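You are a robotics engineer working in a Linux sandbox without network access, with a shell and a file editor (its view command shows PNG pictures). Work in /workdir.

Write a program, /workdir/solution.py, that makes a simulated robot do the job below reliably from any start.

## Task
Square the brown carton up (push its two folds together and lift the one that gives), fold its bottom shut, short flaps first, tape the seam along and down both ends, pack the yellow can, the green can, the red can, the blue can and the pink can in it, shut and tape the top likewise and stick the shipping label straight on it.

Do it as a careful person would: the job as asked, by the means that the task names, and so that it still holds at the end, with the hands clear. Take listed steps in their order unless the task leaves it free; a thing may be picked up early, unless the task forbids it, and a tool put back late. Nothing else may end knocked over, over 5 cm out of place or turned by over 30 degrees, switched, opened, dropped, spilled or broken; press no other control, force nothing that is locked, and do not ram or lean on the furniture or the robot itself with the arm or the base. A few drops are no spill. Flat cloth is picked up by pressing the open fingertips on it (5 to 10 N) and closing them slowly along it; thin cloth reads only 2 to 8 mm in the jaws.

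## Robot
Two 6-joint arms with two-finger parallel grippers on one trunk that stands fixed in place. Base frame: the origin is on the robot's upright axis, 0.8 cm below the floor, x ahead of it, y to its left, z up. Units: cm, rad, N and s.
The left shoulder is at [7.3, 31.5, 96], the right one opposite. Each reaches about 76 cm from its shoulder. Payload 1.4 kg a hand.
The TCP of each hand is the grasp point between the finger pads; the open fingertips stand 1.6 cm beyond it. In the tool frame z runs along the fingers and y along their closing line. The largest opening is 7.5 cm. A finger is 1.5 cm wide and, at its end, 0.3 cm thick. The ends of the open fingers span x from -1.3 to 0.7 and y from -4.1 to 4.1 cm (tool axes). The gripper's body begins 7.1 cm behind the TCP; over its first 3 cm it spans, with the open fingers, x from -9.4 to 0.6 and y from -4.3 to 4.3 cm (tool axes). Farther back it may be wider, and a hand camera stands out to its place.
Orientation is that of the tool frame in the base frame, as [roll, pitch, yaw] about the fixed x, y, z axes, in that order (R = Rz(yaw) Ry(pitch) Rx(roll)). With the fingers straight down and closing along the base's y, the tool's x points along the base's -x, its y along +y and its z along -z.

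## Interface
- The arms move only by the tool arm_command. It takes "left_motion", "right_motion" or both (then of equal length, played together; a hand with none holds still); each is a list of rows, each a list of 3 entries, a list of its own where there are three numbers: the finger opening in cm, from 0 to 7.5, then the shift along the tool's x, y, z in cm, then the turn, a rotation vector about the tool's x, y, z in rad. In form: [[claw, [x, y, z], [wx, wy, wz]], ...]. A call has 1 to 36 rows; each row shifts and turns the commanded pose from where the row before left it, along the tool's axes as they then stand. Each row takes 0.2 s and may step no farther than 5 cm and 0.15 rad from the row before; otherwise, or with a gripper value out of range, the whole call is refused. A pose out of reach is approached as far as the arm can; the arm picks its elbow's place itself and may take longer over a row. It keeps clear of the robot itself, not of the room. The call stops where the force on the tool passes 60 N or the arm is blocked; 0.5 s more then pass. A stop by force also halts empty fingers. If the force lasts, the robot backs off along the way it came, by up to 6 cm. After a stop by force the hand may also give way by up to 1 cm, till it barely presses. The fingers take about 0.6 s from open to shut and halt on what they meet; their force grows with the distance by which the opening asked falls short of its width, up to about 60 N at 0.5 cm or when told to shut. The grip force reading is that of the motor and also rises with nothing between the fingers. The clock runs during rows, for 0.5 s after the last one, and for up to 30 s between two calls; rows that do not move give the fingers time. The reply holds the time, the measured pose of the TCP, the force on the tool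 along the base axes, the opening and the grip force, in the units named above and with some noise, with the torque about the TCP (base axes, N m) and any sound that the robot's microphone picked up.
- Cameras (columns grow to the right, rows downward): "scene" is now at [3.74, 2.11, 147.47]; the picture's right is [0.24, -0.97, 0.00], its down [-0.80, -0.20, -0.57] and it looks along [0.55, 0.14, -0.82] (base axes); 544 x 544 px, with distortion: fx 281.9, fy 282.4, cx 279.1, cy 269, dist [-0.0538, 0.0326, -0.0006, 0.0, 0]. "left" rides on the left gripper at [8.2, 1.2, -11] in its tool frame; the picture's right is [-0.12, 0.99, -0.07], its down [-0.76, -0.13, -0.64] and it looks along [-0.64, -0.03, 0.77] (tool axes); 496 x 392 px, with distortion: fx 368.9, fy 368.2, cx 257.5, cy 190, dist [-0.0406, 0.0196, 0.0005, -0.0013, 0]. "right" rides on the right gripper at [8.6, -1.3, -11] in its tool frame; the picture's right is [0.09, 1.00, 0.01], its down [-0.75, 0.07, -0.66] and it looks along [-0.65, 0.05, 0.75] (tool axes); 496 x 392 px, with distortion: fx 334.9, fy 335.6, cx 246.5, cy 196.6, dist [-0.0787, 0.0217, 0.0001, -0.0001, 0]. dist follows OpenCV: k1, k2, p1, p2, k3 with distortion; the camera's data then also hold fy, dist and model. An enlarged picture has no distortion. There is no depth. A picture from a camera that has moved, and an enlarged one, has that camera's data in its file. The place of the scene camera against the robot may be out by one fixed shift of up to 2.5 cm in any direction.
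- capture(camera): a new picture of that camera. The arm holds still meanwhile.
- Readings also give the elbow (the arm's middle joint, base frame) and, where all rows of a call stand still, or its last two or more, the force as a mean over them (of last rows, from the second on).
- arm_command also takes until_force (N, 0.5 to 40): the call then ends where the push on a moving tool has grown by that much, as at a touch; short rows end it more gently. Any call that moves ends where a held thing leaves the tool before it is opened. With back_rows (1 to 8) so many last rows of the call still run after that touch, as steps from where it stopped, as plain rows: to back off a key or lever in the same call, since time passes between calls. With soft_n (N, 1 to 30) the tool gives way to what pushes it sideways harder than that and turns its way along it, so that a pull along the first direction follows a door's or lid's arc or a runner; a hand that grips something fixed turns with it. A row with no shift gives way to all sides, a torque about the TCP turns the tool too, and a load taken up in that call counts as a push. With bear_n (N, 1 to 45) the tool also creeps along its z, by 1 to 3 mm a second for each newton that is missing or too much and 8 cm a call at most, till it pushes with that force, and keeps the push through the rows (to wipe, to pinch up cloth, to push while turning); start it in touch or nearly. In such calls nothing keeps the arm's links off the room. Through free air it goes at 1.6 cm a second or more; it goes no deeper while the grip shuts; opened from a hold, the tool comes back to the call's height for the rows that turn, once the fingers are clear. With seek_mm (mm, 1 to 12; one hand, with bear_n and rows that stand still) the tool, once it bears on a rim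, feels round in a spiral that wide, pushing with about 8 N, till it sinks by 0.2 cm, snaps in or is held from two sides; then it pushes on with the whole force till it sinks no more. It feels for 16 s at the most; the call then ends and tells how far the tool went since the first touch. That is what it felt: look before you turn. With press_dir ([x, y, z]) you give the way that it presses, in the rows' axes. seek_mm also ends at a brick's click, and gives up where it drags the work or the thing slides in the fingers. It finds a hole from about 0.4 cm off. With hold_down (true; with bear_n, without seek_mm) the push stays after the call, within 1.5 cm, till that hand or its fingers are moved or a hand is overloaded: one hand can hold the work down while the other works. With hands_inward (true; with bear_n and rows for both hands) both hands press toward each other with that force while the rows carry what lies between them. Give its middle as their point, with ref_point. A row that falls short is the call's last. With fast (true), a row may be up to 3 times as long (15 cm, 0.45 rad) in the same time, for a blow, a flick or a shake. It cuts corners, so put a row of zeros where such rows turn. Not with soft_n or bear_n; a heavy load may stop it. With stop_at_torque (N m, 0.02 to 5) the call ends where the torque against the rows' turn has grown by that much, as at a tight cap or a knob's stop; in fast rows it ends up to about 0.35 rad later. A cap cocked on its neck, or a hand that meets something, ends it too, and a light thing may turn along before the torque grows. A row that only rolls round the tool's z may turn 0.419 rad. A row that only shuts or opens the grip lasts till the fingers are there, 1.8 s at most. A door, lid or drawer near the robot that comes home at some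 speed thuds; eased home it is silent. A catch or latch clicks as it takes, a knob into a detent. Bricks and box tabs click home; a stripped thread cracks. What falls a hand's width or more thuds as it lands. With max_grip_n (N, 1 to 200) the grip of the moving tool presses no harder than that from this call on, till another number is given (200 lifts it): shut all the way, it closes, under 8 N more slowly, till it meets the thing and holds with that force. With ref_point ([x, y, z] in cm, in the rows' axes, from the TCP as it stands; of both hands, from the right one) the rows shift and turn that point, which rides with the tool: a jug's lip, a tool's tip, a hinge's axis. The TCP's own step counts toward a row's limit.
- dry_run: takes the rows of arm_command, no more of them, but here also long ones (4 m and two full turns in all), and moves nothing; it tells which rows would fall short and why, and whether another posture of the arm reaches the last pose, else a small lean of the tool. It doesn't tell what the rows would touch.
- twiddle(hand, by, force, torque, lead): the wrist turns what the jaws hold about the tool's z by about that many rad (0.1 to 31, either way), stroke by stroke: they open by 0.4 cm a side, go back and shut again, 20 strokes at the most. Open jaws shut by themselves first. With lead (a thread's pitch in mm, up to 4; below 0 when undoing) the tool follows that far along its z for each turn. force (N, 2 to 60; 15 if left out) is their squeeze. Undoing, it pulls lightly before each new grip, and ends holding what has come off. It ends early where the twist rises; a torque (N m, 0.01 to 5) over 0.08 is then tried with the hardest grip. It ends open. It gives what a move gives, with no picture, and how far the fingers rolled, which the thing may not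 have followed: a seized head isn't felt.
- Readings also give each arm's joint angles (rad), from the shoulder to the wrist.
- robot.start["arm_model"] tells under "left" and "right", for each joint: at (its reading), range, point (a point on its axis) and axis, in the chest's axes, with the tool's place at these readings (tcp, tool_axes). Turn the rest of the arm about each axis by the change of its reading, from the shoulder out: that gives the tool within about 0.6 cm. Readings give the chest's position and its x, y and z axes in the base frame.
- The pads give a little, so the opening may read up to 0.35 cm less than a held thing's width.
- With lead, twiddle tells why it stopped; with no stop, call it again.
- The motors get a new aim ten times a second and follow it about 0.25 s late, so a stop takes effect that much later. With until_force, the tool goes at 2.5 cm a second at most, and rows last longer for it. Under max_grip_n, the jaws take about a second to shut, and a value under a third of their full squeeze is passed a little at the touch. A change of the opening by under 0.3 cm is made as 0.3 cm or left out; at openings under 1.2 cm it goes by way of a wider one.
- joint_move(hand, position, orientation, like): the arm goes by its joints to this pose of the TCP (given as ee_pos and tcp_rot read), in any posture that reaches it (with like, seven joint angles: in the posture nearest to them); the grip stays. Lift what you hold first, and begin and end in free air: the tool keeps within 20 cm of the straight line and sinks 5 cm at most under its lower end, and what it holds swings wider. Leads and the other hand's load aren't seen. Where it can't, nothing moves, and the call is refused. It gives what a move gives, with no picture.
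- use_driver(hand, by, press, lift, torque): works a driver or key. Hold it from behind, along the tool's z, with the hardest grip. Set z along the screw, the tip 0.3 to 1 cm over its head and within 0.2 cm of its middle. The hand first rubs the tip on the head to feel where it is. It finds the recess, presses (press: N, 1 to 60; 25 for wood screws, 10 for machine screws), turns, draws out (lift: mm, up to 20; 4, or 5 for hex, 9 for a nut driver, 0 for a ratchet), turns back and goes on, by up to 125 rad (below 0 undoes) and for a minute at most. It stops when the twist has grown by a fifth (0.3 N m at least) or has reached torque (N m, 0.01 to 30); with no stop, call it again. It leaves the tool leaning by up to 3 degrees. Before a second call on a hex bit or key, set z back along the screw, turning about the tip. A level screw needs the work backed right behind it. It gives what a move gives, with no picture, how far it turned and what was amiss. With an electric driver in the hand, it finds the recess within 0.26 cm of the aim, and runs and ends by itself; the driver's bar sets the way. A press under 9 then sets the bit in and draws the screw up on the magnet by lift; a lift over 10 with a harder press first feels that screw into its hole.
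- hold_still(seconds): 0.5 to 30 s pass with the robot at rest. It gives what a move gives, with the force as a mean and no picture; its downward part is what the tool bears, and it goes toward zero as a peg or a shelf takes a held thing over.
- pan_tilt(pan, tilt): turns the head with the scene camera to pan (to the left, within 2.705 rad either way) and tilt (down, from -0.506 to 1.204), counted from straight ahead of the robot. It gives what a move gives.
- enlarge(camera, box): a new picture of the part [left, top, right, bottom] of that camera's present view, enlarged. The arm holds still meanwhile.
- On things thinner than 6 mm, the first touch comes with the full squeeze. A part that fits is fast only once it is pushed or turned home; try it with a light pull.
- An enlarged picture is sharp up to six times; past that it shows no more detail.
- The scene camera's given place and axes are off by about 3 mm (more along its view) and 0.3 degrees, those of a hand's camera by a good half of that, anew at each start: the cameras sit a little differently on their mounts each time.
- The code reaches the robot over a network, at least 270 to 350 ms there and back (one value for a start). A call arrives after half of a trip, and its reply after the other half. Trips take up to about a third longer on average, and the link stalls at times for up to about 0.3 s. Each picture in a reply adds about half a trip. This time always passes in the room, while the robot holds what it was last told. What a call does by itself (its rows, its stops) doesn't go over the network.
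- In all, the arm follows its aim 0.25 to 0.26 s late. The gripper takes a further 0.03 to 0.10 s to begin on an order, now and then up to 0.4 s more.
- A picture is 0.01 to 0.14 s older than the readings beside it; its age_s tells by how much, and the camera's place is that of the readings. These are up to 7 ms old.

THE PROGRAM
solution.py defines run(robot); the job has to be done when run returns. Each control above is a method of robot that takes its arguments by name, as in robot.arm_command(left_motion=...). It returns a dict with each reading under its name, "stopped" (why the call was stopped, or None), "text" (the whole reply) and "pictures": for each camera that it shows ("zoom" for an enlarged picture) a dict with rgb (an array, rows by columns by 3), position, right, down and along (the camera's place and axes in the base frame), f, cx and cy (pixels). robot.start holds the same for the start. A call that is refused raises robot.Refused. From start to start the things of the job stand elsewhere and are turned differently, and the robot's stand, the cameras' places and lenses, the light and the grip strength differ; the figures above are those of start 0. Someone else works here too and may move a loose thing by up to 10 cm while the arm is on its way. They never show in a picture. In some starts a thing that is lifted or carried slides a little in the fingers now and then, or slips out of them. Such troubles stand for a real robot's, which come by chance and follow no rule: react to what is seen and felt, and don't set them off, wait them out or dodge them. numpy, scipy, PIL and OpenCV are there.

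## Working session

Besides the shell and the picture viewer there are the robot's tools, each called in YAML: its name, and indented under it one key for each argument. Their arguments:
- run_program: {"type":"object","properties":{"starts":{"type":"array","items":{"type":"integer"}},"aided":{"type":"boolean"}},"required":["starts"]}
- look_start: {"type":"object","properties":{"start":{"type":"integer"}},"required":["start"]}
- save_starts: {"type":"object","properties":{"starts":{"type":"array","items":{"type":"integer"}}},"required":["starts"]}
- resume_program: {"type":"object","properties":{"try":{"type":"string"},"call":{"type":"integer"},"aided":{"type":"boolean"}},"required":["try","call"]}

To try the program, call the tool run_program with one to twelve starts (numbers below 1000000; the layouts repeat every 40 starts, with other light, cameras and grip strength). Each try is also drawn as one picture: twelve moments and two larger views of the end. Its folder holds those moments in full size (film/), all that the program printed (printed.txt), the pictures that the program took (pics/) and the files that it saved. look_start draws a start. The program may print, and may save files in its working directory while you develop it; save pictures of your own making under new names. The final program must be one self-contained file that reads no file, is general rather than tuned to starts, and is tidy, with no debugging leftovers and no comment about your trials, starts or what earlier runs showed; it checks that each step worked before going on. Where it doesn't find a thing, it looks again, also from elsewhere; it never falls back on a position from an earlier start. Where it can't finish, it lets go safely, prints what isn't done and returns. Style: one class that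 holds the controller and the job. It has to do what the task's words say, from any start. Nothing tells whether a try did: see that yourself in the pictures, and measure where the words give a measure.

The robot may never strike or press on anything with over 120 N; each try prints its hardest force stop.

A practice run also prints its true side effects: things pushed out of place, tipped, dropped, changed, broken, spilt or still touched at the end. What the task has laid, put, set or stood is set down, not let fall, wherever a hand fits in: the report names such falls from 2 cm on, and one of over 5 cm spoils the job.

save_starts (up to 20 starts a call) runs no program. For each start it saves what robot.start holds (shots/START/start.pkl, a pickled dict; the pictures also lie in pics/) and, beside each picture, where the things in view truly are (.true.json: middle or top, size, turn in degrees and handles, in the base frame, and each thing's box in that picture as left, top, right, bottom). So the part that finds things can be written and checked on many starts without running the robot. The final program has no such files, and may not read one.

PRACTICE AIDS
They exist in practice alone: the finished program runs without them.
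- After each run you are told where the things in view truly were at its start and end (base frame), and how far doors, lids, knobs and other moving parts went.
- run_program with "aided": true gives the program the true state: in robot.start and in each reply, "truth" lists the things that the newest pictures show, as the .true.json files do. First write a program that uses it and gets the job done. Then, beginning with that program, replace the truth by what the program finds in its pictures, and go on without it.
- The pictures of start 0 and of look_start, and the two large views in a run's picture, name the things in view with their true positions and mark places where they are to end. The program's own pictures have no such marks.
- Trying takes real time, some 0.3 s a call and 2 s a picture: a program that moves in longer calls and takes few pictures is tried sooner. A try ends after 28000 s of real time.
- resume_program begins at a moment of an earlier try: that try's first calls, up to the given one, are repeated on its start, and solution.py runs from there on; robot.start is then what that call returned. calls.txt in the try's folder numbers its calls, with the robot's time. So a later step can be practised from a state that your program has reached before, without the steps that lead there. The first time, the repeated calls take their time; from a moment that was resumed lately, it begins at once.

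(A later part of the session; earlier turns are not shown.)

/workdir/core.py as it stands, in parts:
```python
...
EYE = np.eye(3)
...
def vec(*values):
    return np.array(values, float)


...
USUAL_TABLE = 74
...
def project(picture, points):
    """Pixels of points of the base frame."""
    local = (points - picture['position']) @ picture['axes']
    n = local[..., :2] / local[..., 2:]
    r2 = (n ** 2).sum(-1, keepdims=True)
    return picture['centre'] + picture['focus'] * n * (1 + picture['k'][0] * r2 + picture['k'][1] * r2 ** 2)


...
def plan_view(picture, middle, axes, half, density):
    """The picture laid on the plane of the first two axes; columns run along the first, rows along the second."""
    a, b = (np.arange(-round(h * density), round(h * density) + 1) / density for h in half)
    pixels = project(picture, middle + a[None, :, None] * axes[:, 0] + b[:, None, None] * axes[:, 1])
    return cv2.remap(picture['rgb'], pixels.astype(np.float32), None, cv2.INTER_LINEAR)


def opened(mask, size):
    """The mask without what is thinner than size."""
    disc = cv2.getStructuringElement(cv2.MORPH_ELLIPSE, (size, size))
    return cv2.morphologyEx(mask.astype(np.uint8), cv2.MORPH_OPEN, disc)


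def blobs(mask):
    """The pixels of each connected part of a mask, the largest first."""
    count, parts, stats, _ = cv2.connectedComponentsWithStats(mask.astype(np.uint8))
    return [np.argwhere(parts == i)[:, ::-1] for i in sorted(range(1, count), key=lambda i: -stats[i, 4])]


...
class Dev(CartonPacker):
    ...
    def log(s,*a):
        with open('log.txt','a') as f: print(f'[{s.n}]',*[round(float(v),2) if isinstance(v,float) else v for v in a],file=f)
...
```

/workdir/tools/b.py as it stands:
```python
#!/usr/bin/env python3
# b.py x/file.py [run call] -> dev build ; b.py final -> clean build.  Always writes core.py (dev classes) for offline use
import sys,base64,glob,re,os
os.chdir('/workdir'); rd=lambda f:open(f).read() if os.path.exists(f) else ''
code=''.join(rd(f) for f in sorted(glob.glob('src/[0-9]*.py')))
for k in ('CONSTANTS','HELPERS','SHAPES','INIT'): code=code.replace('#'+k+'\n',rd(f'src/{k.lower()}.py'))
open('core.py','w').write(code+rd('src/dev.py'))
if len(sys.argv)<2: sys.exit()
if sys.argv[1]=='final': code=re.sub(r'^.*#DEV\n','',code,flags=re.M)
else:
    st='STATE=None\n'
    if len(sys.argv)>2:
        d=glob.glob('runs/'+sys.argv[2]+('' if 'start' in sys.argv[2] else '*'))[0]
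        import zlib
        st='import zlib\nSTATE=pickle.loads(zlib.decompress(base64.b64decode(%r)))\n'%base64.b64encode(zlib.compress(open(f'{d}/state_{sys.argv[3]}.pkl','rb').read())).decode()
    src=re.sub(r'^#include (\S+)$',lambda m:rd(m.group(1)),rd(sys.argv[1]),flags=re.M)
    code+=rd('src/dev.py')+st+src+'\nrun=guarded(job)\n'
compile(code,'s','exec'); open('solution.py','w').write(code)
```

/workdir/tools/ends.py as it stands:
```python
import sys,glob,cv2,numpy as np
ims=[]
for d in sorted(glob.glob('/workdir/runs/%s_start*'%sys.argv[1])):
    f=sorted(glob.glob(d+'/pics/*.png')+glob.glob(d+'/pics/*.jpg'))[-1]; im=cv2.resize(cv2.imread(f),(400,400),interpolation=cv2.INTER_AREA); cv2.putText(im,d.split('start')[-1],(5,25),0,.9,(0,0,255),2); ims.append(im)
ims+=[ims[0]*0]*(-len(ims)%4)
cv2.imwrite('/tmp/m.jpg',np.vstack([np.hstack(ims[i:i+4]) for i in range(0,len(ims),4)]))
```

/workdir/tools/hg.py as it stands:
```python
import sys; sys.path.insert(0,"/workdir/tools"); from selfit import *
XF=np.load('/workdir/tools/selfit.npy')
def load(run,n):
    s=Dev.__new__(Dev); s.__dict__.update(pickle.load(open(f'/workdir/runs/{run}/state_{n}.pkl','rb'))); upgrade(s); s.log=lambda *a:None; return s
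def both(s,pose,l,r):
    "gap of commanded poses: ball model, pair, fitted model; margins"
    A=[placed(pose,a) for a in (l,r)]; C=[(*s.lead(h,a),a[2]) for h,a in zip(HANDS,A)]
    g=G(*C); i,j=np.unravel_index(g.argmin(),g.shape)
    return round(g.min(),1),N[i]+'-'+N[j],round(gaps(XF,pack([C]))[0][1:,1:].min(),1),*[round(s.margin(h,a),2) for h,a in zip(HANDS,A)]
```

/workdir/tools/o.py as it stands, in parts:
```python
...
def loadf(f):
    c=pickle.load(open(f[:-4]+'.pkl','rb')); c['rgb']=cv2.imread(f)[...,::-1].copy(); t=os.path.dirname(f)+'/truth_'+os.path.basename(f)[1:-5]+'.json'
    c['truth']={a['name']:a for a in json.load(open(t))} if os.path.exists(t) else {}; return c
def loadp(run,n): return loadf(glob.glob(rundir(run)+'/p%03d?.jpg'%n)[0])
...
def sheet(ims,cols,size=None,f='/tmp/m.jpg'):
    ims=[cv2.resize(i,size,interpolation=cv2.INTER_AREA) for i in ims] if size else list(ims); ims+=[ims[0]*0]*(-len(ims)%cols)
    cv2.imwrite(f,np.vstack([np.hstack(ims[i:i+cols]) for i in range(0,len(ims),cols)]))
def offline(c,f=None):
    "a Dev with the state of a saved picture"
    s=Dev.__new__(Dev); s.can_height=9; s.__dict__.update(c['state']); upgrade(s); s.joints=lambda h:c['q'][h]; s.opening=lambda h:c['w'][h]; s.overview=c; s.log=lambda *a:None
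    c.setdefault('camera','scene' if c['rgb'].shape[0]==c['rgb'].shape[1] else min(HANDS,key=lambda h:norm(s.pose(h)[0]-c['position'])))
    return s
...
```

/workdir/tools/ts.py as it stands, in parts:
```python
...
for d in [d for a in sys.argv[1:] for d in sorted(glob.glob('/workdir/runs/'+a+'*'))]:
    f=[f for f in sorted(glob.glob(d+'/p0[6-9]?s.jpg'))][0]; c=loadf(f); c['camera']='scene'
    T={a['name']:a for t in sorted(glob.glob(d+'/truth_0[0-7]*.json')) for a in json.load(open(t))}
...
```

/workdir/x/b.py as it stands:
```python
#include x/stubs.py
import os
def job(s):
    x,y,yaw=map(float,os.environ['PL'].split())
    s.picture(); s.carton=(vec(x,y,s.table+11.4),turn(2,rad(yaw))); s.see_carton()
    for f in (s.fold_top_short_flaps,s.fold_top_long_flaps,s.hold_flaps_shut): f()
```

```bash
cd /workdir && cat src/30_eyes.py
```

```text
    # ------------------------------------------------------------------ finding things

    def shades(self, picture):
        """The picture against the table's colour, and its hue, saturation and brightness."""
        white = self.white
        if picture['camera'] != 'scene':
            pixels = picture['rgb'][:240:4, ::4].reshape(-1, 3)
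            pale = pixels.min(1) > 0.7 * np.maximum(pixels.max(1), np.percentile(pixels, 60))
            white = np.median(pixels[pale] if pale.any() else pixels, axis=0)
        shade = cv2.GaussianBlur(np.float32(picture['rgb'] / (white + 1)), (0, 0), 1)
        tints = cv2.cvtColor(shade, cv2.COLOR_RGB2HSV)
        tints[..., 0] = (tints[..., 0] + 90) % 360 - 90
        return shade, tints

    def unhidden(self, picture, boxes):
        """1 where the picture shows neither the arms nor any of the boxes, else 0; at half the picture's size."""
        mask = np.float32(drawn(picture, [(corners(box), None) for box in boxes]) == 0)
        for hand in HANDS:
            load = [self.held[hand]['balls']] if self.held[hand] and picture['camera'] != hand else []
            balls = np.vstack([hand_balls(self.opening(hand)), *load])
            points, radii = arm_balls(self.arm[hand], self.joints(hand)[None], balls)
            for point, radius in zip(points[0], radii):
                depth = (point - picture['position']) @ picture['axes'][:, 2]
                if depth > max(2 * radius, 0.6 * norm(point - picture['position'])):
                    cv2.circle(mask, np.int32(project(picture, point) / 2),
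                               int(picture['focus'][0] * radius / depth / 2), 0, -1)
        return mask

    def match(self, picture, shape, guesses, reach, steps, hiding=()):
        """Fits the numbers of shape(numbers, eye) to a picture by looks and edges, within reach of one of the guesses.

        Numbers with large steps are scanned. What the picture does not tell stays as guessed.
        Also gives how far it bears out the shape; pale parts, which look like the table, count only if all are pale.
        """
        def total(values, mask):
            return cv2.mean(values, mask)[0] * cv2.countNonZero(mask)

        def regions(x):
            parts = shape(x, picture['position'])
            canvas = drawn(picture, parts)
            tables = [np.uint8([0] + [part[1] == look for part in parts] + [0] * (255 - len(parts))) for look in signs]
            return canvas, [(sign, cv2.LUT(canvas, table)) for sign, table in zip(signs.values(), tables)]

        def score(x):
            canvas, areas = regions(x)
            edges = (total(slopes[0], cv2.absdiff(canvas[1:], canvas[:-1]))
                     + total(slopes[1], cv2.absdiff(canvas[:, 1:], canvas[:, :-1])))
            return sum(total(*area) for area in areas) / density ** 2 + 0.4 * edges / density

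        def best_near(guess, *spread):
            return max(around(guess, *spread), key=lambda x: score(x) - norm(x[:2] - guess[:2]))

        (shade, tints), clear = (image[::2, ::2] for image in self.shades(picture)), self.unhidden(picture, hiding)
        looks = dict.fromkeys(look for _, look in shape(guesses[0], picture['position']) if look)
        signs = {look: likeness(tints, look) * clear for look in looks}
        slopes = [np.minimum(4 * norm(np.diff(np.log(shade + 0.2), axis=k), axis=2), 1) for k in (0, 1)]
        slopes = [(s - np.median(s)) * clear[:len(s), :s.shape[1]] for s in slopes]
        slopes = [cv2.GaussianBlur(s, (0, 0), 0.8) + cv2.GaussianBlur(s, (0, 0), 4) for s in slopes]
        density = picture['focus'][0] / norm(guesses[0][:3] - picture['position']) / 2
        rough = [guesses[0]] + [best_near(guess, reach, 2.5 if len(guesses) > 1 else 1.25) for guess in guesses]
        start = max((best_near(x, 2, 0.5) for x in rough), key=score)
        for step in 2 * [*steps[steps.max(1) > 20]]:
            start = best_near(max((start + step * t for t in np.linspace(-3, 3, 43)), key=score), 1, 0.5)
        steps = steps[steps.any(1)]
        best = start + climb(lambda amounts: score(start + amounts @ steps) - abs(amounts).sum(), len(steps)) @ steps
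        telling = [(total(np.maximum(sign, 0), mask), total(np.maximum(abs(sign), 0.2), mask))
                   for look, (sign, mask) in zip(looks, regions(best)[1])
                   if look not in ('white', 'any') or len(looks) == 1]
        borne_out, told = np.sum(telling, axis=0)
        self.last_match = picture, regions(best)[0], clear, score(best)  #DEV
        return best, borne_out / (1 + told)

    def views(self):
        """Pictures of the table: from the head with the free hands out of the way, then from their cameras."""
        free = [hand for hand in HANDS if not self.held[hand] and not self.aim[hand][3].any()]
        self.park(*free)
        yield self.picture()
        for hand in free:
            for swing in (-0.5, 0.1, 0.7):
                self.travel(hand, (*forward(self.arm[hand], vec(swing, 0.4, 1, 1.45, 1.57, 0)), 7.5, NIL))
                yield self.picture(hand)
            self.park(hand)

    def spots(self, picture, look, height, size):
        """Places at a height where patches of a look and of about a radius show against the table, the best first."""
        signs = picture | {'rgb': np.maximum(likeness(self.shades(picture)[1], look), 0)}
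        view = plan_view(signs, vec(55, 0, self.table), EYE, (50, 85), 2)
        view *= cv2.fillConvexPoly(0 * view, np.int32(2 * (self.table_outline - vec(5, -85))), 1)
        view = cv2.GaussianBlur(view, (0, 0), size) - cv2.GaussianBlur(view, (0, 0), 3 * size)
        peaks = np.argwhere((view == cv2.dilate(view, np.ones((15, 15)))) & (view > 0.02))
        return [on_level(picture, project(picture, vec(5 + column / 2, row / 2 - 85, self.table)), height)
                for row, column in sorted(peaks, key=lambda peak: -view[tuple(peak)])]

    def spill(self, picture, parts, look):
        """How much of the rim round a shape has a look."""
        inside = np.uint8(drawn(picture, parts) > 0)
        rim = cv2.dilate(inside, np.ones((25, 25))) - inside
        return cv2.mean(np.maximum(likeness(self.shades(picture)[1][::2, ::2], look), 0), rim)[0]

    def locate(self, name, look, shape, guesses, steps, camera):
        """The numbers (place, yaw, more) of a thing's shape.

        It is looked for round the first guess, if a camera is named; then all over the table, in all the guesses.
        """
        def extent(x):
            points = np.vstack([part[0] for part in shape(x, NIL)])
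            return points.mean(0), norm(points - points.mean(0), axis=1).max()

        def fitted(picture, starts, reach):
            """What is nearer is left out, and so is the gun, whose colours are those of the carton and of a can."""
            far = norm(starts[0][:3] - picture['position'])
            hiding = [box for key, box in others.items()
                      if key in GUN_PARTS or norm(box[0] - picture['position']) < far]
            return self.match(picture, shape, starts, reach, steps, hiding)

        def found_at(spot, view):
            picture = self.picture(at=spot, half=size + 5) if view['camera'] == 'scene' else view
            x, borne_out = fitted(picture, [np.r_[x[:3] + spot - extent(x)[0], x[3:]] for x in guesses], 7.5)
            self.seen(name, x, borne_out); self.log('spill', self.spill(picture, shape(x, picture['position']), look))  #DEV
            return x, borne_out - self.spill(picture, shape(x, picture['position']), look)

        others = {key: box for key, box in self.obstacles.items() if key.split()[0] not in name.split() + ['table']}
        middle, size = extent(guesses[0])
        if camera:
            picture = self.picture(camera, middle if camera == 'scene' else None, size + 4)
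            numbers, share = fitted(picture, guesses[:1], 10)
            self.seen(name, numbers, share)  #DEV
            if share > {'card': 0.15, 'tape': 0.45, 'black': 0.45}.get(look, 0.22):
                return numbers
            if name == 'carton':
                raise RuntimeError('the carton is not where it was')
        self.log('SEARCH', name)  #DEV
        finds = [(None, 0)]
        for view in self.views():
            spots = [spot for spot in self.spots(view, look, middle[2], size)
                     if all(box_gap(vec(*spot[:2], box[0][2]), box) > 0 for box in others.values())]
            finds += [found_at(spot, view) for spot in spots[:3]]
            numbers, share = max(finds, key=lambda find: find[1])
            if share > 0.35:
                break
        if share < 0.2:
            raise RuntimeError(f'the {name} is not to be seen')
        return numbers

    def see_carton(self, camera='scene', any_height=False, any_flaps=False):
        """Finds the carton's pose and shear, and gives the angles that its flaps seem to have."""
        def shape(x, eye):
            p, axes = pose_of(x)
            if not lying:
                return carton_shape((p, axes), p[2] - self.table, x[4], x[5:].clip(-15, 100), eye, bool(self.packed))
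            rim = turn(1, -rad(x[4])) @ X * WIDTH / 2 + vec(0, -HEIGHT / 2, BOARD / 2)
            return carton_shape((p + axes @ rim, axes @ turn(0, np.pi / 2)), HEIGHT + FLAP, x[4], x[5:], eye)

        lying, loose = self.stance == 'lying', self.stance != 'upright' and self.flaps.max() < 45
        slack = [0 if lying else 35 if any_flaps else 8 * (10 < angle < 80) for angle in self.flaps]
        steps = np.diag([1, 1, 0, 0.06, (5 if loose else 1) * (self.shear > 5), *slack])
        steps[2, :3] = 2 * any_height * unit(self.carton[0] + 7.5 * self.carton[1][:, 0] - self.overview['position'])
        guess = np.r_[self.carton[0], yaw_of(self.carton), self.shear, self.flaps]
        most = 75 if self.shear < 5 else 45
        numbers = self.locate('carton', 'card', shape, turned(guess, range(-most, most + 1, 15)), steps, camera)
        self.carton, self.shear = pose_of(numbers), max(numbers[4], 2)
        self.obstacles['carton'] = box_round(shape(np.r_[numbers[:5], self.flaps], NIL), self.carton[1])
        return numbers[5:].clip(-15, 100)

    def see_flaps(self):
        self.flaps = self.see_carton(None, any_flaps=True)
        self.see_carton()

    def see_can(self, colour, camera, any_size=False, any_lean=False):
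        """Finds a can, and gives its radius and height."""
        def axis_of(x):
            return turn(2, x[3]) @ X if x[4] else Z

        def shape(x, eye):
            top, axes = self.can_at(x, axis_of(x))
            return can_shape((top + (x[6] - self.can_height) * Z, axes), x[5], x[6], colour, eye)

        top, axes = self.cans.get(colour) or self.can_at(NIL, Z)
        guess = np.r_[top - axes[:, 2] * self.can_height / 2, np.arctan2(axes[1, 2], axes[0, 2]), axes[2, 2] < 0.5,
                      self.can_radius, self.can_height]
        steps = np.diag([2, 2, 0, 0.2 * any_lean, 0, 0.7 * any_size, 0])
        steps[2, (0, 1, 6)] = 3 * any_size * unit(top - self.overview['position'])
        upright, lying = (np.r_[guess[:4], lies, guess[5:]] for lies in (0, 1))
        guesses = [upright] + turned(lying, range(0, 360, 20)) if any_lean else [guess]
        numbers = self.locate(f'{colour} can', colour, shape, guesses, steps, camera)
        self.note_can(colour, self.can_at(numbers, axis_of(numbers)))
        return numbers[5:]

    def see_rigid(self, name, look, shape, pose, camera, spin):
        guesses = turned(np.r_[pose[0], yaw_of(pose)], range(0, 360, 15))
        steps = np.diag([1, 1, 0, spin])
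        return pose_of(self.locate(name, look, lambda x, eye: shape(pose_of(x)), guesses, steps, camera))

    def see_gun(self, camera):
        self.gun = p, axes = self.see_rigid('tape gun', 'tape', gun_shape, self.gun, camera, 0.1)
        self.obstacles |= {part: (p + axes @ middle, axes, half) for part, (middle, half) in GUN_PARTS.items()}

    def see_label(self, camera='scene'):
        self.label = self.see_rigid('label on its feeder', 'black', label_shape, self.label, camera, 0.15)
        self.obstacles['feeder'] = box_round(label_shape(self.label), self.label[1])

    def label_lies_at(self, pose, within):
        numbers, share = self.match(self.picture(at=pose[0], half=14), lambda x, eye: label_shape(pose_of(x))[1:],
                                    [np.r_[pose[0], yaw_of(pose)]], 0, np.diag([1, 1, 0, 0.15]))
        self.seen('label', numbers, share)  #DEV
        return share > 0.6 and apart(pose_of(numbers), pose) < within

    def find_table_outline(self):
        """The hull of the plain, table-coloured parts of the overview."""
        view = plan_view(self.overview, vec(55, 0, self.table), EYE, (40, 85), 2).astype(np.float32)
        shade = np.log((cv2.GaussianBlur(view, (0, 0), 1) + 10) / (self.white + 10))
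        change = cv2.morphologyEx(shade, cv2.MORPH_GRADIENT, np.ones((3, 3))).max(2)
        plain = opened((change < 0.1) & (np.ptp(shade, axis=2) < 0.12) & (shade.mean(2) > -0.45), 5)
        parts = [pixels / 2 + vec(15, -85) for pixels in blobs(plain)]
        parts = [part for part in parts if (abs(part - vec(52, 0)) < vec(14, 40)).all(1).sum() > 20]
        self.table_outline = cv2.convexHull(np.vstack(parts).astype(np.float32))

    def inside_table(self, point):
        return cv2.pointPolygonTest(self.table_outline, (float(point[0]), float(point[1])), True)

    def set_table(self, height):
        """Notes the table's height, with all that stands on it; the place of work keeps off its edge."""
        rise, self.table = (height - self.table) * Z, height
        self.carton, self.gun, self.label = ((p + rise, axes) for p, axes in (self.carton, self.gun, self.label))
        self.cans = {colour: (top + rise, axes) for colour, (top, axes) in self.cans.items()}
        self.obstacles['table'] = (vec(60, 0, height - 5), EYE, vec(45, 90, 5))
        self.find_table_outline()
        self.bench = vec(41 + np.clip(11 - self.inside_table((41, 3)), 0, 2.5), 0, height)

    def survey(self):
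        """Finds all the things. The flat carton's size in the picture tells the table's height."""
        self.set_table(USUAL_TABLE)
        self.see_carton(None)
        self.see_carton(any_height=True)
        p, axes = self.carton
        self.carton = (vec(*p[:2], self.table), axes)
        self.set_table(p[2] + 0.85)
        self.see_carton()
        self.see_gun(None)
        self.see_label(None)
        for colour in SLOTS:
            self.see_can(colour, None)
        sizes = [self.see_can(colour, 'scene', any_size=True) for colour in SLOTS]
        self.can_radius, self.can_height = np.median(sizes, axis=0) + 0.1
        for colour, (_, height) in zip(SLOTS, sizes):
            pixel = project(self.overview, vec(*self.cans[colour][0][:2], self.table + height))
            self.note_can(colour, (on_level(self.overview, pixel, self.table + self.can_height), EYE))
```

```bash
cd /workdir && cat tools/o.py | cut -c1-220; ls runs/131_start389/*.jpg | tail -22 | tr '\n' ' '; rm -f /tmp/m.jpg; python3 - <<'E'
import sys; sys.path.insert(0,"/workdir/tools")
from hg import *; from o import *
import glob
fs=sorted(glob.glob('/workdir/runs/131_start389/p*.jpg'))
fs=[f for f in fs if int(f.split('/')[-1][1:4])>=82]
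sheet([cv2.imread(f)[...,::-1] for f in fs[:9]],3,450)
print(fs[:9])
E
```

```text
import sys,glob,os; sys.path.insert(0,'/workdir'); os.environ['OMP_NUM_THREADS']='1'
from core import *
def rundir(r=None): return sorted(glob.glob('/workdir/runs/*'),key=os.path.getmtime)[-1] if r is None else glob.glob('/workdir/runs/'+str(r).zfill(3)+('' if 'start' in str(r) else '_*'))[0]
def loadf(f):
    c=pickle.load(open(f[:-4]+'.pkl','rb')); c['rgb']=cv2.imread(f)[...,::-1].copy(); t=os.path.dirname(f)+'/truth_'+os.path.basename(f)[1:-5]+'.json'
    c['truth']={a['name']:a for a in json.load(open(t))} if os.path.exists(t) else {}; return c
def loadp(run,n): return loadf(glob.glob(rundir(run)+'/p%03d?.jpg'%n)[0])
def shot_truth(k):
    return {t['name']:t for f in glob.glob(f'/workdir/shots/{k}/pics/*.true.json') for t in json.load(open(f))['things']}
def draw(im,c,P,col=(0,255,255),r=1):
    for u in project(c,np.array(P)).reshape(-1,2): cv2.circle(im,(int(u[0]*8),int(u[1]*8)),r*8,col,-1,cv2.LINE_AA,3)
def sheet(ims,cols,size=None,f='/tmp/m.jpg'):
    ims=[cv2.resize(i,size,interpolation=cv2.INTER_AREA) for i in ims] if size else list(ims); ims+=[ims[0]*0]*(-len(ims)%cols)
    cv2.imwrite(f,np.vstack([np.hstack(ims[i:i+cols]) for i in range(0,len(ims),cols)]))
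def offline(c,f=None):
    "a Dev with the state of a saved picture"
    s=Dev.__new__(Dev); s.can_height=9; s.__dict__.update(c['state']); upgrade(s); s.joints=lambda h:c['q'][h]; s.opening=lambda h:c['w'][h]; s.overview=c; s.log=lambda *a:None
    c.setdefault('camera','scene' if c['rgb'].shape[0]==c['rgb'].shape[1] else min(HANDS,key=lambda h:norm(s.pose(h)[0]-c['position'])))
    return s
def overlay(s,text=''):
    c,canvas,clear,_=s.last_match; im=np.clip(c['rgb'][...,::-1]*1.3,0,255).astype(np.uint8); k=cv2.resize(canvas,im.shape[1::-1],interpolation=0)
    im[cv2.resize(clear,im.shape[1::-1],interpolation=0)==0,0]=120
    im[:-1,:-1][(k[1:,:-1]!=k[:-1,:-1])|(k[:-1,1:]!=k[:-1,:-1])]=(0,255,0); cv2.putText(im,text,(5,30),0,1,(0,255,255),2); return im
def lognums(d,key): return [int(l[1:l.index(']')]) for l in open(d+'/log.txt') if key in l]
def cshape(s):
    def shape(x,eye):
        p,axes=pose_of(x)
        if s.stance!='lying': return carton_shape((p, axes), p[2] - s.table, x[4], x[5:], eye, 'red' not in s.obstacles)
        rim = turn(1, -rad(x[4])) @ X * WIDTH / 2 + vec(0, -HEIGHT / 2, BOARD / 2)
        return carton_shape((p + axes @ rim, axes @ turn(0, np.pi / 2)), HEIGHT + FLAP, x[4], x[5:], eye)
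    return shape
runs/131_start389/p058z.jpg runs/131_start389/p060z.jpg runs/131_start389/p062z.jpg runs/131_start389/p064z.jpg runs/131_start389/p066z.jpg runs/131_start389/p068z.jpg runs/131_start389/p070z.jpg runs/131_start389/p072z.jpg runs/131_start389/p074z.jpg runs/131_start389/p076s.jpg runs/131_start389/p079s.jpg runs/131_start389/p080z.jpg runs/131_start389/p081z.jpg runs/131_start389/p082z.jpg runs/131_start389/p083s.jpg runs/131_start389/p084z.jpg runs/131_start389/p086l.jpg runs/131_start389/p088l.jpg runs/131_start389/p090l.jpg runs/131_start389/p093r.jpg runs/131_start389/p095r.jpg runs/131_start389/p097r.jpg Traceback (most recent call last):
  File "<stdin>", line 6, in <module>
  File "/workdir/tools/o.py", line 13, in sheet
    ims=[cv2.resize(i,size,interpolation=cv2.INTER_AREA) for i in ims] if size else list(ims); ims+=[ims[0]*0]*(-len(ims)%cols)
         ~~~~~~~~~~^^^^^^^^^^^^^^^^^^^^^^^^^^^^^^^^^^^^^
cv2.error: OpenCV(4.12.0) :-1: error: (-5:Bad argument) in function 'resize'
> Overload resolution failed:
>  - Can't parse 'dsize'. Input argument doesn't provide sequence protocol
>  - Can't parse 'dsize'. Input argument doesn't provide sequence protocol
```

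View /tmp/m.jpg

```text
The path /tmp/m.jpg does not exist. Please provide a valid path.
```

```bash
cd /workdir && rm -f /tmp/m.jpg; python3 - <<'E'
import sys; sys.path.insert(0,"/workdir/tools")
from hg import *; from o import *
ims=[]
for n in (83,84,93,95,97):
    c=loadp('131_start389',n); s=offline(c); im=c['rgb'][...,::-1].copy()
    if n==83:
        P=[vec(*p,s.table) for p in s.table_outline.reshape(-1,2)]
        cv2.polylines(im,[np.int32(project(c,np.array(P)))],True,(0,255,0)); print(np.round(s.table_outline.reshape(-1,2)).tolist(), s.white)
    ims.append(im)
sheet(ims,3,(520,520))
E
```

```text
[[95.0, 58.0], [90.0, 58.0], [64.0, 57.0], [30.0, 55.0], [26.0, 54.0], [24.0, 54.0], [24.0, 46.0], [26.0, 22.0], [26.0, 14.0], [27.0, 10.0], [40.0, -32.0], [42.0, -36.0], [44.0, -38.0], [46.0, -40.0], [48.0, -40.0], [72.0, -40.0], [72.0, -40.0], [76.0, -38.0], [79.0, -36.0], [82.0, -30.0], [95.0, 24.0]] [116.03 117.31  94.51]
```

View /tmp/m.jpg

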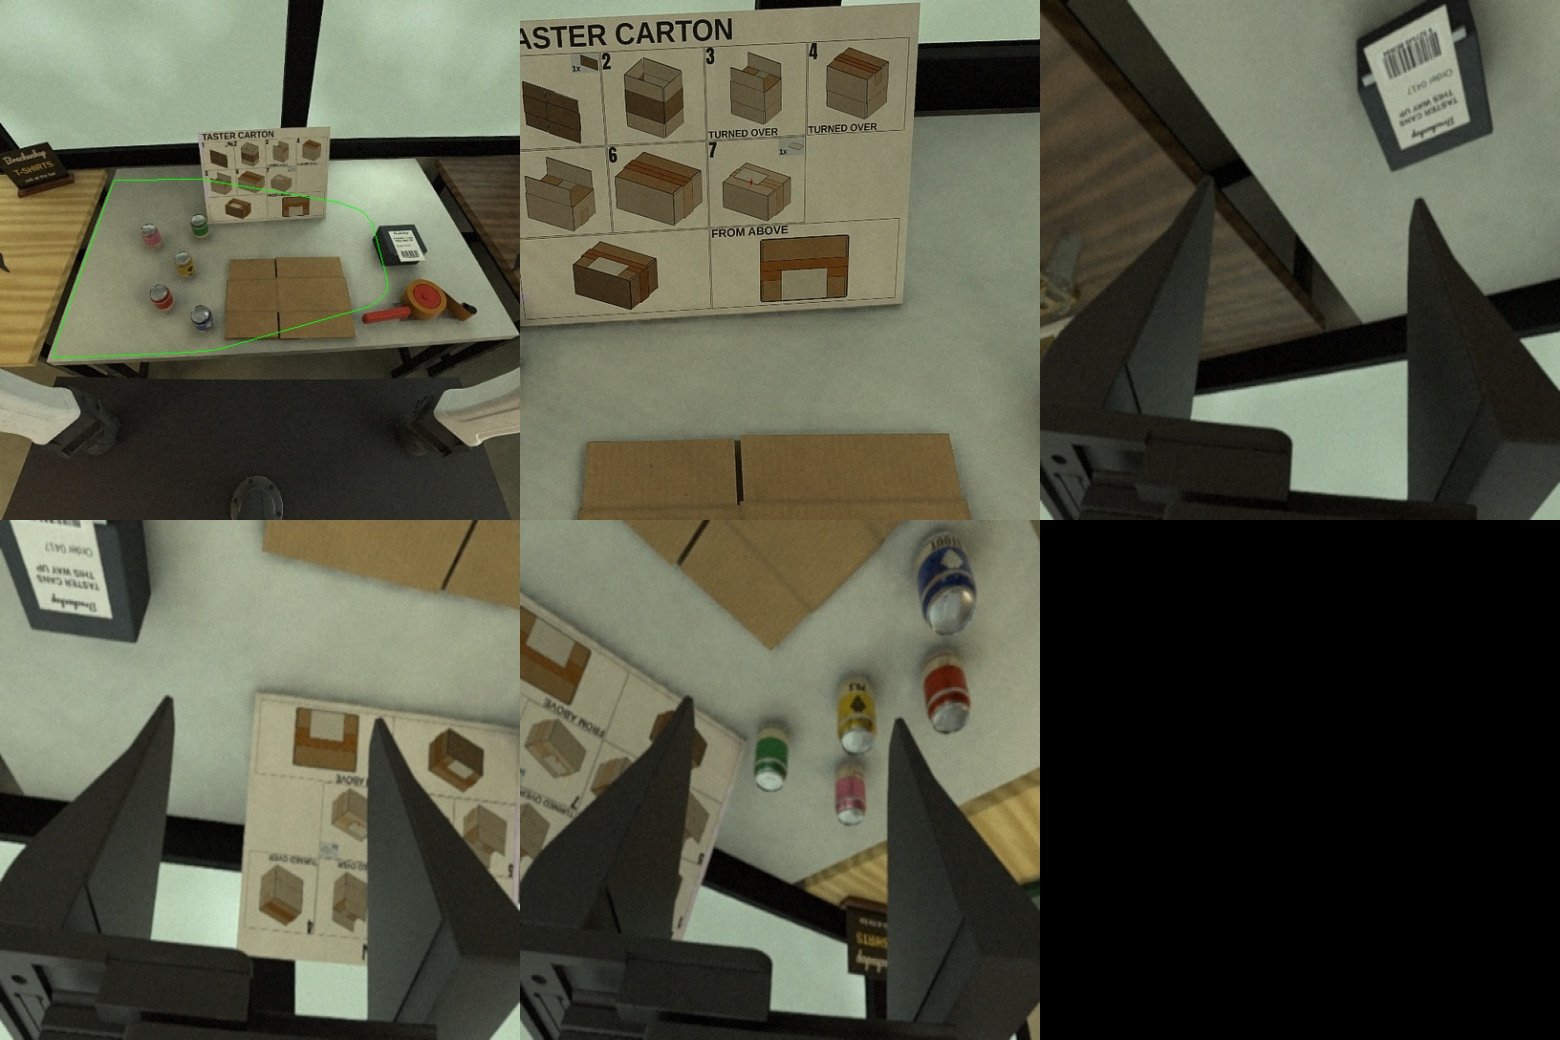

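```bash
cd /workdir && cat tools/outl.py | cut -c1-240; grep -n "white" src/*.py | cut -c1-170; grep -n "inside_table\|table_outline" src/*.py | cut -c1-170
```

```text
import sys; sys.path.insert(0,"/workdir/tools")
from hg import *; from o import *
D={}
for f in sorted(glob.glob('/workdir/runs/*/p004s.jpg')): D[int(f.split('start')[1].split('/')[0])]=f
def white2(ov):
    px=plan_view(ov, vec(50, 0, USUAL_TABLE), EYE, (20, 55), 1).reshape(-1,3)+1.0
    tint=px/px.mean(1)[:,None]
    off=norm(tint-np.median(tint,axis=0),axis=1)
    return np.median(tint[off<np.percentile(off,40)],axis=0)*np.median(px.mean(1))
def white3(ov):
    px=plan_view(ov, vec(50, 0, USUAL_TABLE), EYE, (20, 55), 1).reshape(-1,3)+1.0
    return np.median(px/px.mean(1)[:,None],axis=0)*np.median(px.mean(1))
if __name__=='__main__':
  rows=[]
  for k,f in sorted(D.items(),key=lambda t:(t[0]%40,t[0])):
    c=loadf(f); s=Dev.__new__(Dev); s.overview=c; s.table=74
    r=[]; 
    for w in (np.median(plan_view(c, vec(50, 0, USUAL_TABLE), EYE, (20, 55), 1), axis=(0, 1)), white2(c), white3(c)):
        s.white=w; s.find_table_outline(); r.append((cv2.contourArea(s.table_outline),s.table_outline))
    rows.append((k,c,r,np.ptp(np.log(white2(c)/white3(c)))))
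  print(' '.join('%d:%d/%d/%d'%(k,*[a[0]/100 for a in r]) for k,c,r,d in rows))
  print(np.percentile([r[3] for r in rows],[50,90,100]))
  rows.sort(key=lambda t:-np.ptp([a[0] for a in t[2]]))
  ims=[]
  for k,c,r,d in rows[:12]:
    v=plan_view(c, vec(55, 0, 74), EYE, (40, 85), 2)[...,::-1].copy()
    for (a,o),col in zip(r,((0,0,255),(0,255,0),(255,0,0))): cv2.polylines(v,[np.int32(2*(o.reshape(-1,2)-vec(15,-85)))],True,col)
    cv2.putText(v,str(k),(3,14),0,0.5,(0,255,255)); ims.append(v)
  sheet(ims,6)
src/20_calib.py:73:        light = cv2.erode(brightness, np.ones((21, 21))) > 0.5 * self.white.max()
src/20_calib.py:163:        self.white = np.median(top / top.mean(1, keepdims=True), axis=0) * np.median(top.mean(1))
src/30_eyes.py:6:        white = self.white
src/30_eyes.py:10:            white = np.median(pixels[pale] if pale.any() else pixels, axis=0)
src/30_eyes.py:11:        shade = cv2.GaussianBlur(np.float32(picture['rgb'] / (white + 1)), (0, 0), 1)
src/30_eyes.py:69:                   if look not in ('white', 'any') or len(looks) == 1]
src/30_eyes.py:212:        shade = np.log((cv2.GaussianBlur(view, (0, 0), 1) + 10) / (self.white + 10))
src/constants.py:7:         'white': ((-99, -1, 0.7), (999, 0.25, 9)), 'any': ((-99, -1, -1), (999, 2, 9))}
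src/init.py:1:        self.overview = self.white = self.table_outline = self.bench = self.gun_home = None
src/shapes.py:66:    return laid(pose, [(corners((FEEDER_MIDDLE, EYE, FEEDER / 2)), 'black'), (corners((NIL, EYE, LABEL / 2)), 'white')])
src/30_eyes.py:89:        view *= cv2.fillConvexPoly(0 * view, np.int32(2 * (self.table_outline - vec(5, -85))), 1)
src/30_eyes.py:209:    def find_table_outline(self):
src/30_eyes.py:217:        self.table_outline = cv2.convexHull(np.vstack(parts).astype(np.float32))
src/30_eyes.py:219:    def inside_table(self, point):
src/30_eyes.py:220:        return cv2.pointPolygonTest(self.table_outline, (float(point[0]), float(point[1])), True)
src/30_eyes.py:228:        self.find_table_outline()
src/30_eyes.py:229:        self.bench = vec(41 + np.clip(11 - self.inside_table((41, 3)), 0, 2.5), 0, height)
src/40_cans.py:95:                          if (y > 20 or x > 60) and self.inside_table((x, y)) > 6])
src/60_tape.py:15:        return min(3, *self.gaps(balls, 'table', *GUN_PARTS).values(), *[self.inside_table(p) - 2 for p in balls[0]])
src/init.py:1:        self.overview = self.white = self.table_outline = self.bench = self.gun_home = None
```

```bash
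cd /workdir && rm -f /tmp/m.jpg; python3 - <<'E'
import sys; sys.path.insert(0,"/workdir/tools")
from hg import *; from o import *
c=loadp('131_start389',83); s=offline(c); s.overview=loadp('131_start389',76)
view = plan_view(s.overview, vec(55, 0, s.table), EYE, (40, 85), 2).astype(np.float32)
shade = np.log((cv2.GaussianBlur(view, (0, 0), 1) + 10) / (s.white + 10))
change = cv2.morphologyEx(shade, cv2.MORPH_GRADIENT, np.ones((3, 3))).max(2)
g=lambda a:cv2.applyColorMap(np.uint8(np.clip(a,0,1)*255),cv2.COLORMAP_JET)
sheet([np.uint8(view[...,::-1]),g(change/0.2),g(np.ptp(shade,axis=2)/0.24),g(shade.mean(2)/0.9+0.5)],4,(320,680))
E
```

```text
(no output)
```

View /tmp/m.jpg

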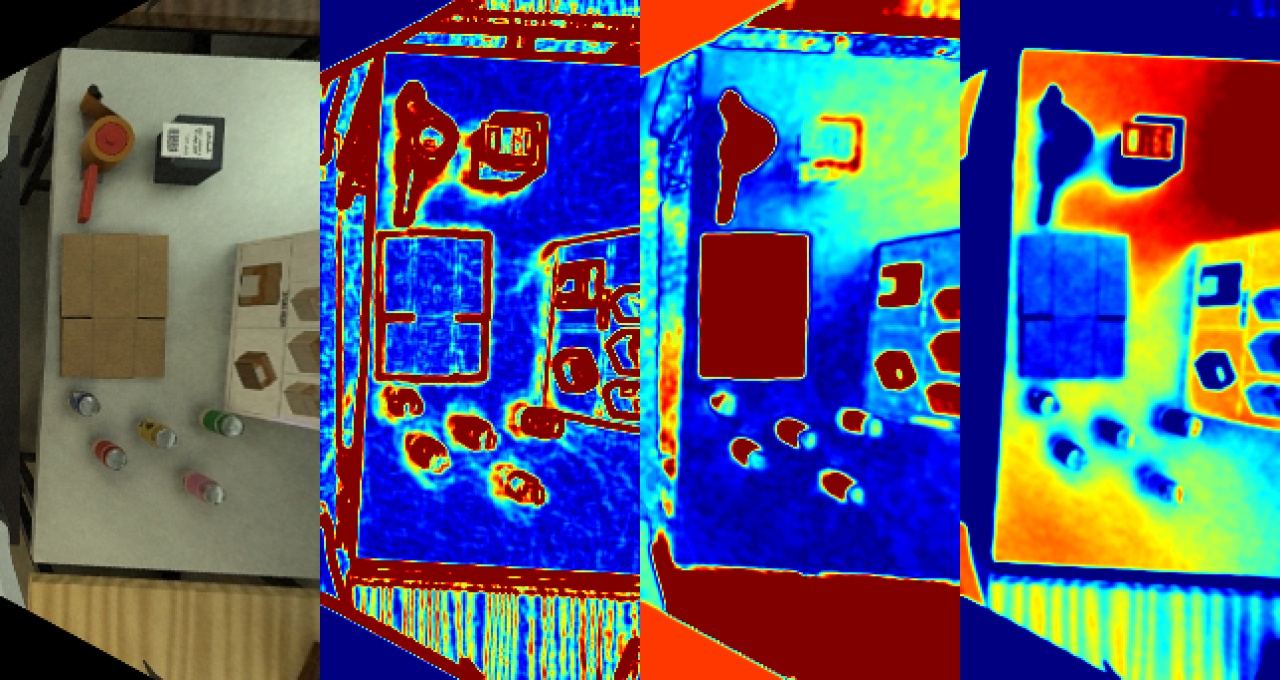

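```bash
cd /workdir && sed -n 150,182p src/20_calib.py; cat > tools/outl2.py <<'E'
import sys; sys.path.insert(0,"/workdir/tools")
from hg import *; from o import *
D={}
for d in sorted(glob.glob('/workdir/runs/*')):
    fs=[f for f in sorted(glob.glob(d+'/p0[6-9]?s.jpg'))]
    if fs and os.path.exists(d+'/p004s.jpg'): D[int(d.split('start')[1])]=fs[0]
def white3(ov):
    px=plan_view(ov, vec(50, 0, USUAL_TABLE), EYE, (20, 55), 1).reshape(-1,3)+1.0
    return np.median(px/px.mean(1)[:,None],axis=0)*np.median(px.mean(1))
def outline(c,w,tint,dark=-0.45):
    view = plan_view(c, vec(55, 0, 74), EYE, (40, 85), 2).astype(np.float32)
    shade = np.log((cv2.GaussianBlur(view, (0, 0), 1) + 10) / (w + 10))
    change = cv2.morphologyEx(shade, cv2.MORPH_GRADIENT, np.ones((3, 3))).max(2)
    plain = opened((change < 0.1) & (np.ptp(shade, axis=2) < tint) & (shade.mean(2) > dark), 5)
    parts = [pixels / 2 + vec(15, -85) for pixels in blobs(plain)]
    parts = [part for part in parts if (abs(part - vec(52, 0)) < vec(14, 40)).all(1).sum() > 20]
    return cv2.convexHull(np.vstack(parts).astype(np.float32))
if __name__=='__main__':
  rows=[]
  for k,f in sorted(D.items(),key=lambda t:(t[0]%40,t[0])):
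    c=loadf(f); w=white3(c)
    r=[outline(c,w,t) for t in (0.12,0.2,0.3)]
    rows.append((k,c,[(cv2.contourArea(o),o) for o in r]))
  print(len(rows))
  rows.sort(key=lambda t:-np.ptp([a[0] for a in t[2]]))
  print(' '.join('%d:%d/%d/%d'%(k,*[a[0]/100 for a in r]) for k,c,r in rows[:40]))
  ims=[]
  for k,c,r in rows[:16]:
    v=plan_view(c, vec(55, 0, 74), EYE, (40, 85), 2)[...,::-1].copy()
    for (a,o),col in zip(r[::-1],((255,0,0),(0,255,0),(0,0,255))): cv2.polylines(v,[np.int32(2*(o.reshape(-1,2)-vec(15,-85)))],True,col)
    cv2.putText(v,str(k),(3,14),0,0.5,(0,255,255)); ims.append(v)
  sheet(ims,8)
E
rm -f /tmp/m.jpg; python3 tools/outl2.py
```

```text
        v, self.arm = unpack(fit(errors, np.zeros(ends[-1]), [100, 20, 4, 1.5, 1.5]))
        self.joint_offset, self.camera_offset = dict(zip(HANDS, v['joints'])), v['scene']
        self.log('tips', [round(0.08 * float(norm(m)), 2) for m in self.misses if len(m) == 3], 'views', [round(float(np.median(abs(m))), 1) for m in self.misses if len(m) > 3], 'scatter', deg(v['scatter']).std(), 'joints', deg(v['joints']).round(1).tolist(), 'scene', v['scene'][:3])  #DEV
        eye = self.overview['position'] + v['scene'][:3]
        return eye + to_leaflet + v['plane'][0] * unit(to_leaflet), unit(frame(to_leaflet, Z) @ vec(*v['plane'][1:], 1))

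    def calibrate(self):
        """Finds the errors of the arms and of the scene camera from views of the leaflet and the fingertips."""
        self.park(*HANDS)
        self.call('pan_tilt', pan=0, tilt=0.95)
        self.overview = self.picture()
        top = plan_view(self.overview, vec(50, 0, USUAL_TABLE), EYE, (20, 55), 1).reshape(-1, 3) + 1.0
        self.white = np.median(top / top.mean(1, keepdims=True), axis=0) * np.median(top.mean(1))
        middle = self.find_leaflet()
        self.obstacles['leaflet'] = (middle, frame(Z, middle), vec(12, 24, 15))
        sheet = self.picture(at=middle, half=24)
        print_on_sheet, sights = self.features(sheet), []
        for hand in HANDS:
            before = len(sights)
            for _ in self.tour(hand, self.poses_facing(hand, middle), 7.5, 7):
                sights += self.sight_leaflet(hand, sheet, print_on_sheet)
            for _ in self.tour(hand, self.poses_showing_tip(hand), 0, 10):
                sights += self.sight_tip(hand)
            self.park(hand)
            if len(sights) - before < 7:
                raise RuntimeError(f'the {hand} hand is not seen well enough')
        self.dump('sights', (sights, middle))  #DEV
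        middle, normal = self.adjust(sights, middle)
        self.overview = self.picture()
        self.find_leaflet_sides(middle, frame(normal, Z))
        for hand in HANDS:
            self.take_over(hand, 7.5, True)
130
389:57/85/85 257:89/91/91 0:83/83/83 80:83/83/83 120:83/83/83 240:83/83/83 360:84/84/84 41:93/93/93 81:95/95/95 121:94/94/94 241:97/97/97 281:95/95/95 321:94/94/94 162:115/115/115 3:86/86/86 43:85/85/85 83:85/85/85 123:85/85/85 243:86/86/86 323:86/86/86 44:89/89/89 84:92/92/92 124:93/93/93 244:94/94/94 364:89/89/89 5:93/93/93 45:94/94/94 85:94/94/94 245:93/93/93 365:99/99/99 46:100/100/100 86:101/101/101 246:100/100/100 366:102/102/102 7:79/79/79 127:79/79/79 247:77/77/77 327:78/78/78 48:94/94/94 88:94/94/94
```

View /tmp/m.jpg

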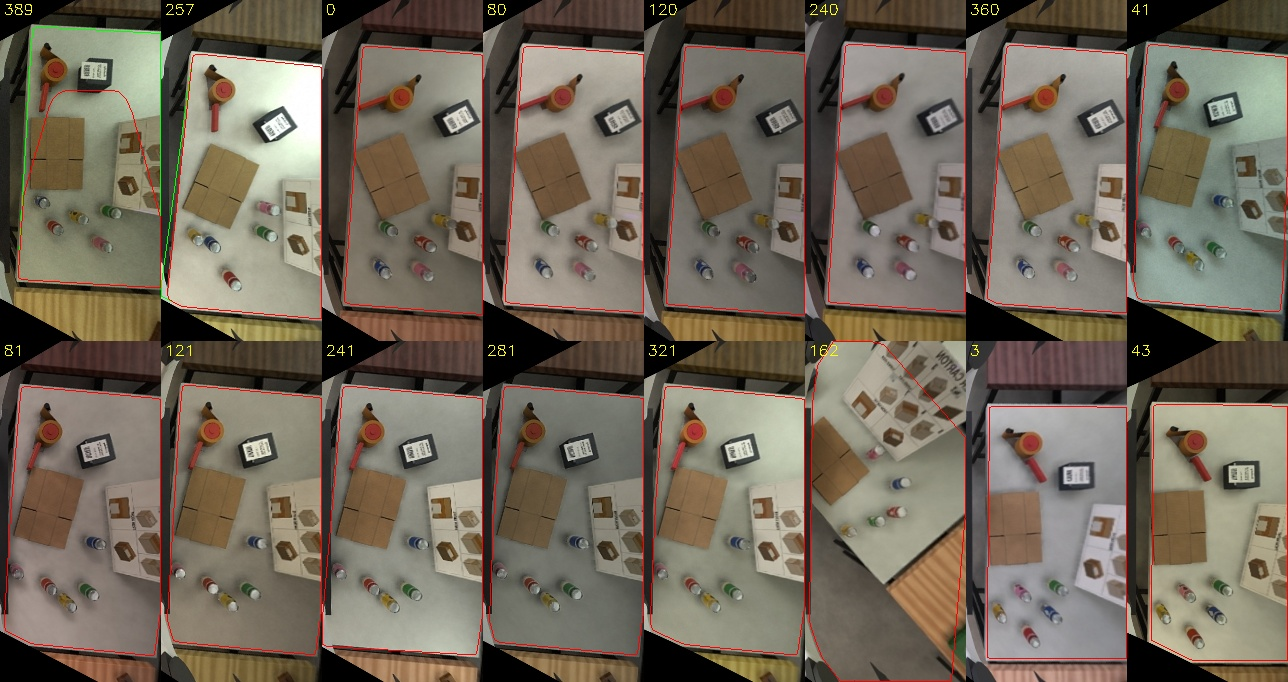

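```bash
cd /workdir && sed -i 's/r=\[outline(c,w,t) for t in (0.12,0.2,0.3)\]/r=[outline(c,w,0.25,t) for t in (-0.3,-0.45,-0.7)]/' tools/outl2.py && rm -f /tmp/m.jpg; python3 tools/outl2.py
```

```text
130
162:66/115/115 81:94/95/95 259:94/94/94 0:83/83/83 80:83/83/83 120:83/83/83 240:83/83/83 360:84/84/84 41:93/93/93 121:94/94/94 241:97/97/97 281:95/95/95 321:94/94/94 3:86/86/86 43:85/85/85 83:85/85/85 123:85/85/85 243:86/86/86 323:86/86/86 44:89/89/89 84:92/92/92 124:93/93/93 244:94/94/94 364:89/89/89 5:93/93/93 45:94/94/94 85:94/94/94 245:93/93/93 365:99/99/99 46:100/100/100 86:101/101/101 246:100/100/100 366:102/102/102 7:79/79/79 127:79/79/79 247:77/77/77 327:78/78/78 48:94/94/94 88:94/94/94 248:99/99/99
```

```bash
cd /workdir && python3 - <<'E'
import sys; sys.path.insert(0,'tools'); from ed import *
sub('src/30_eyes.py',"(np.ptp(shade, axis=2) < 0.12) & (shade.mean(2) > -0.45)","(np.ptp(shade, axis=2) < 0.25) & (shade.mean(2) > -0.55)")
E
python3 tools/b.py; for k in 378 384 385; do echo == $k; grep -n "FAILED" runs/131_start$k/log.txt | cut -c1-150; done; rm -f /tmp/m.jpg; python3 tools/ends.py 131
```

```text
== 378
== 384
== 385
```

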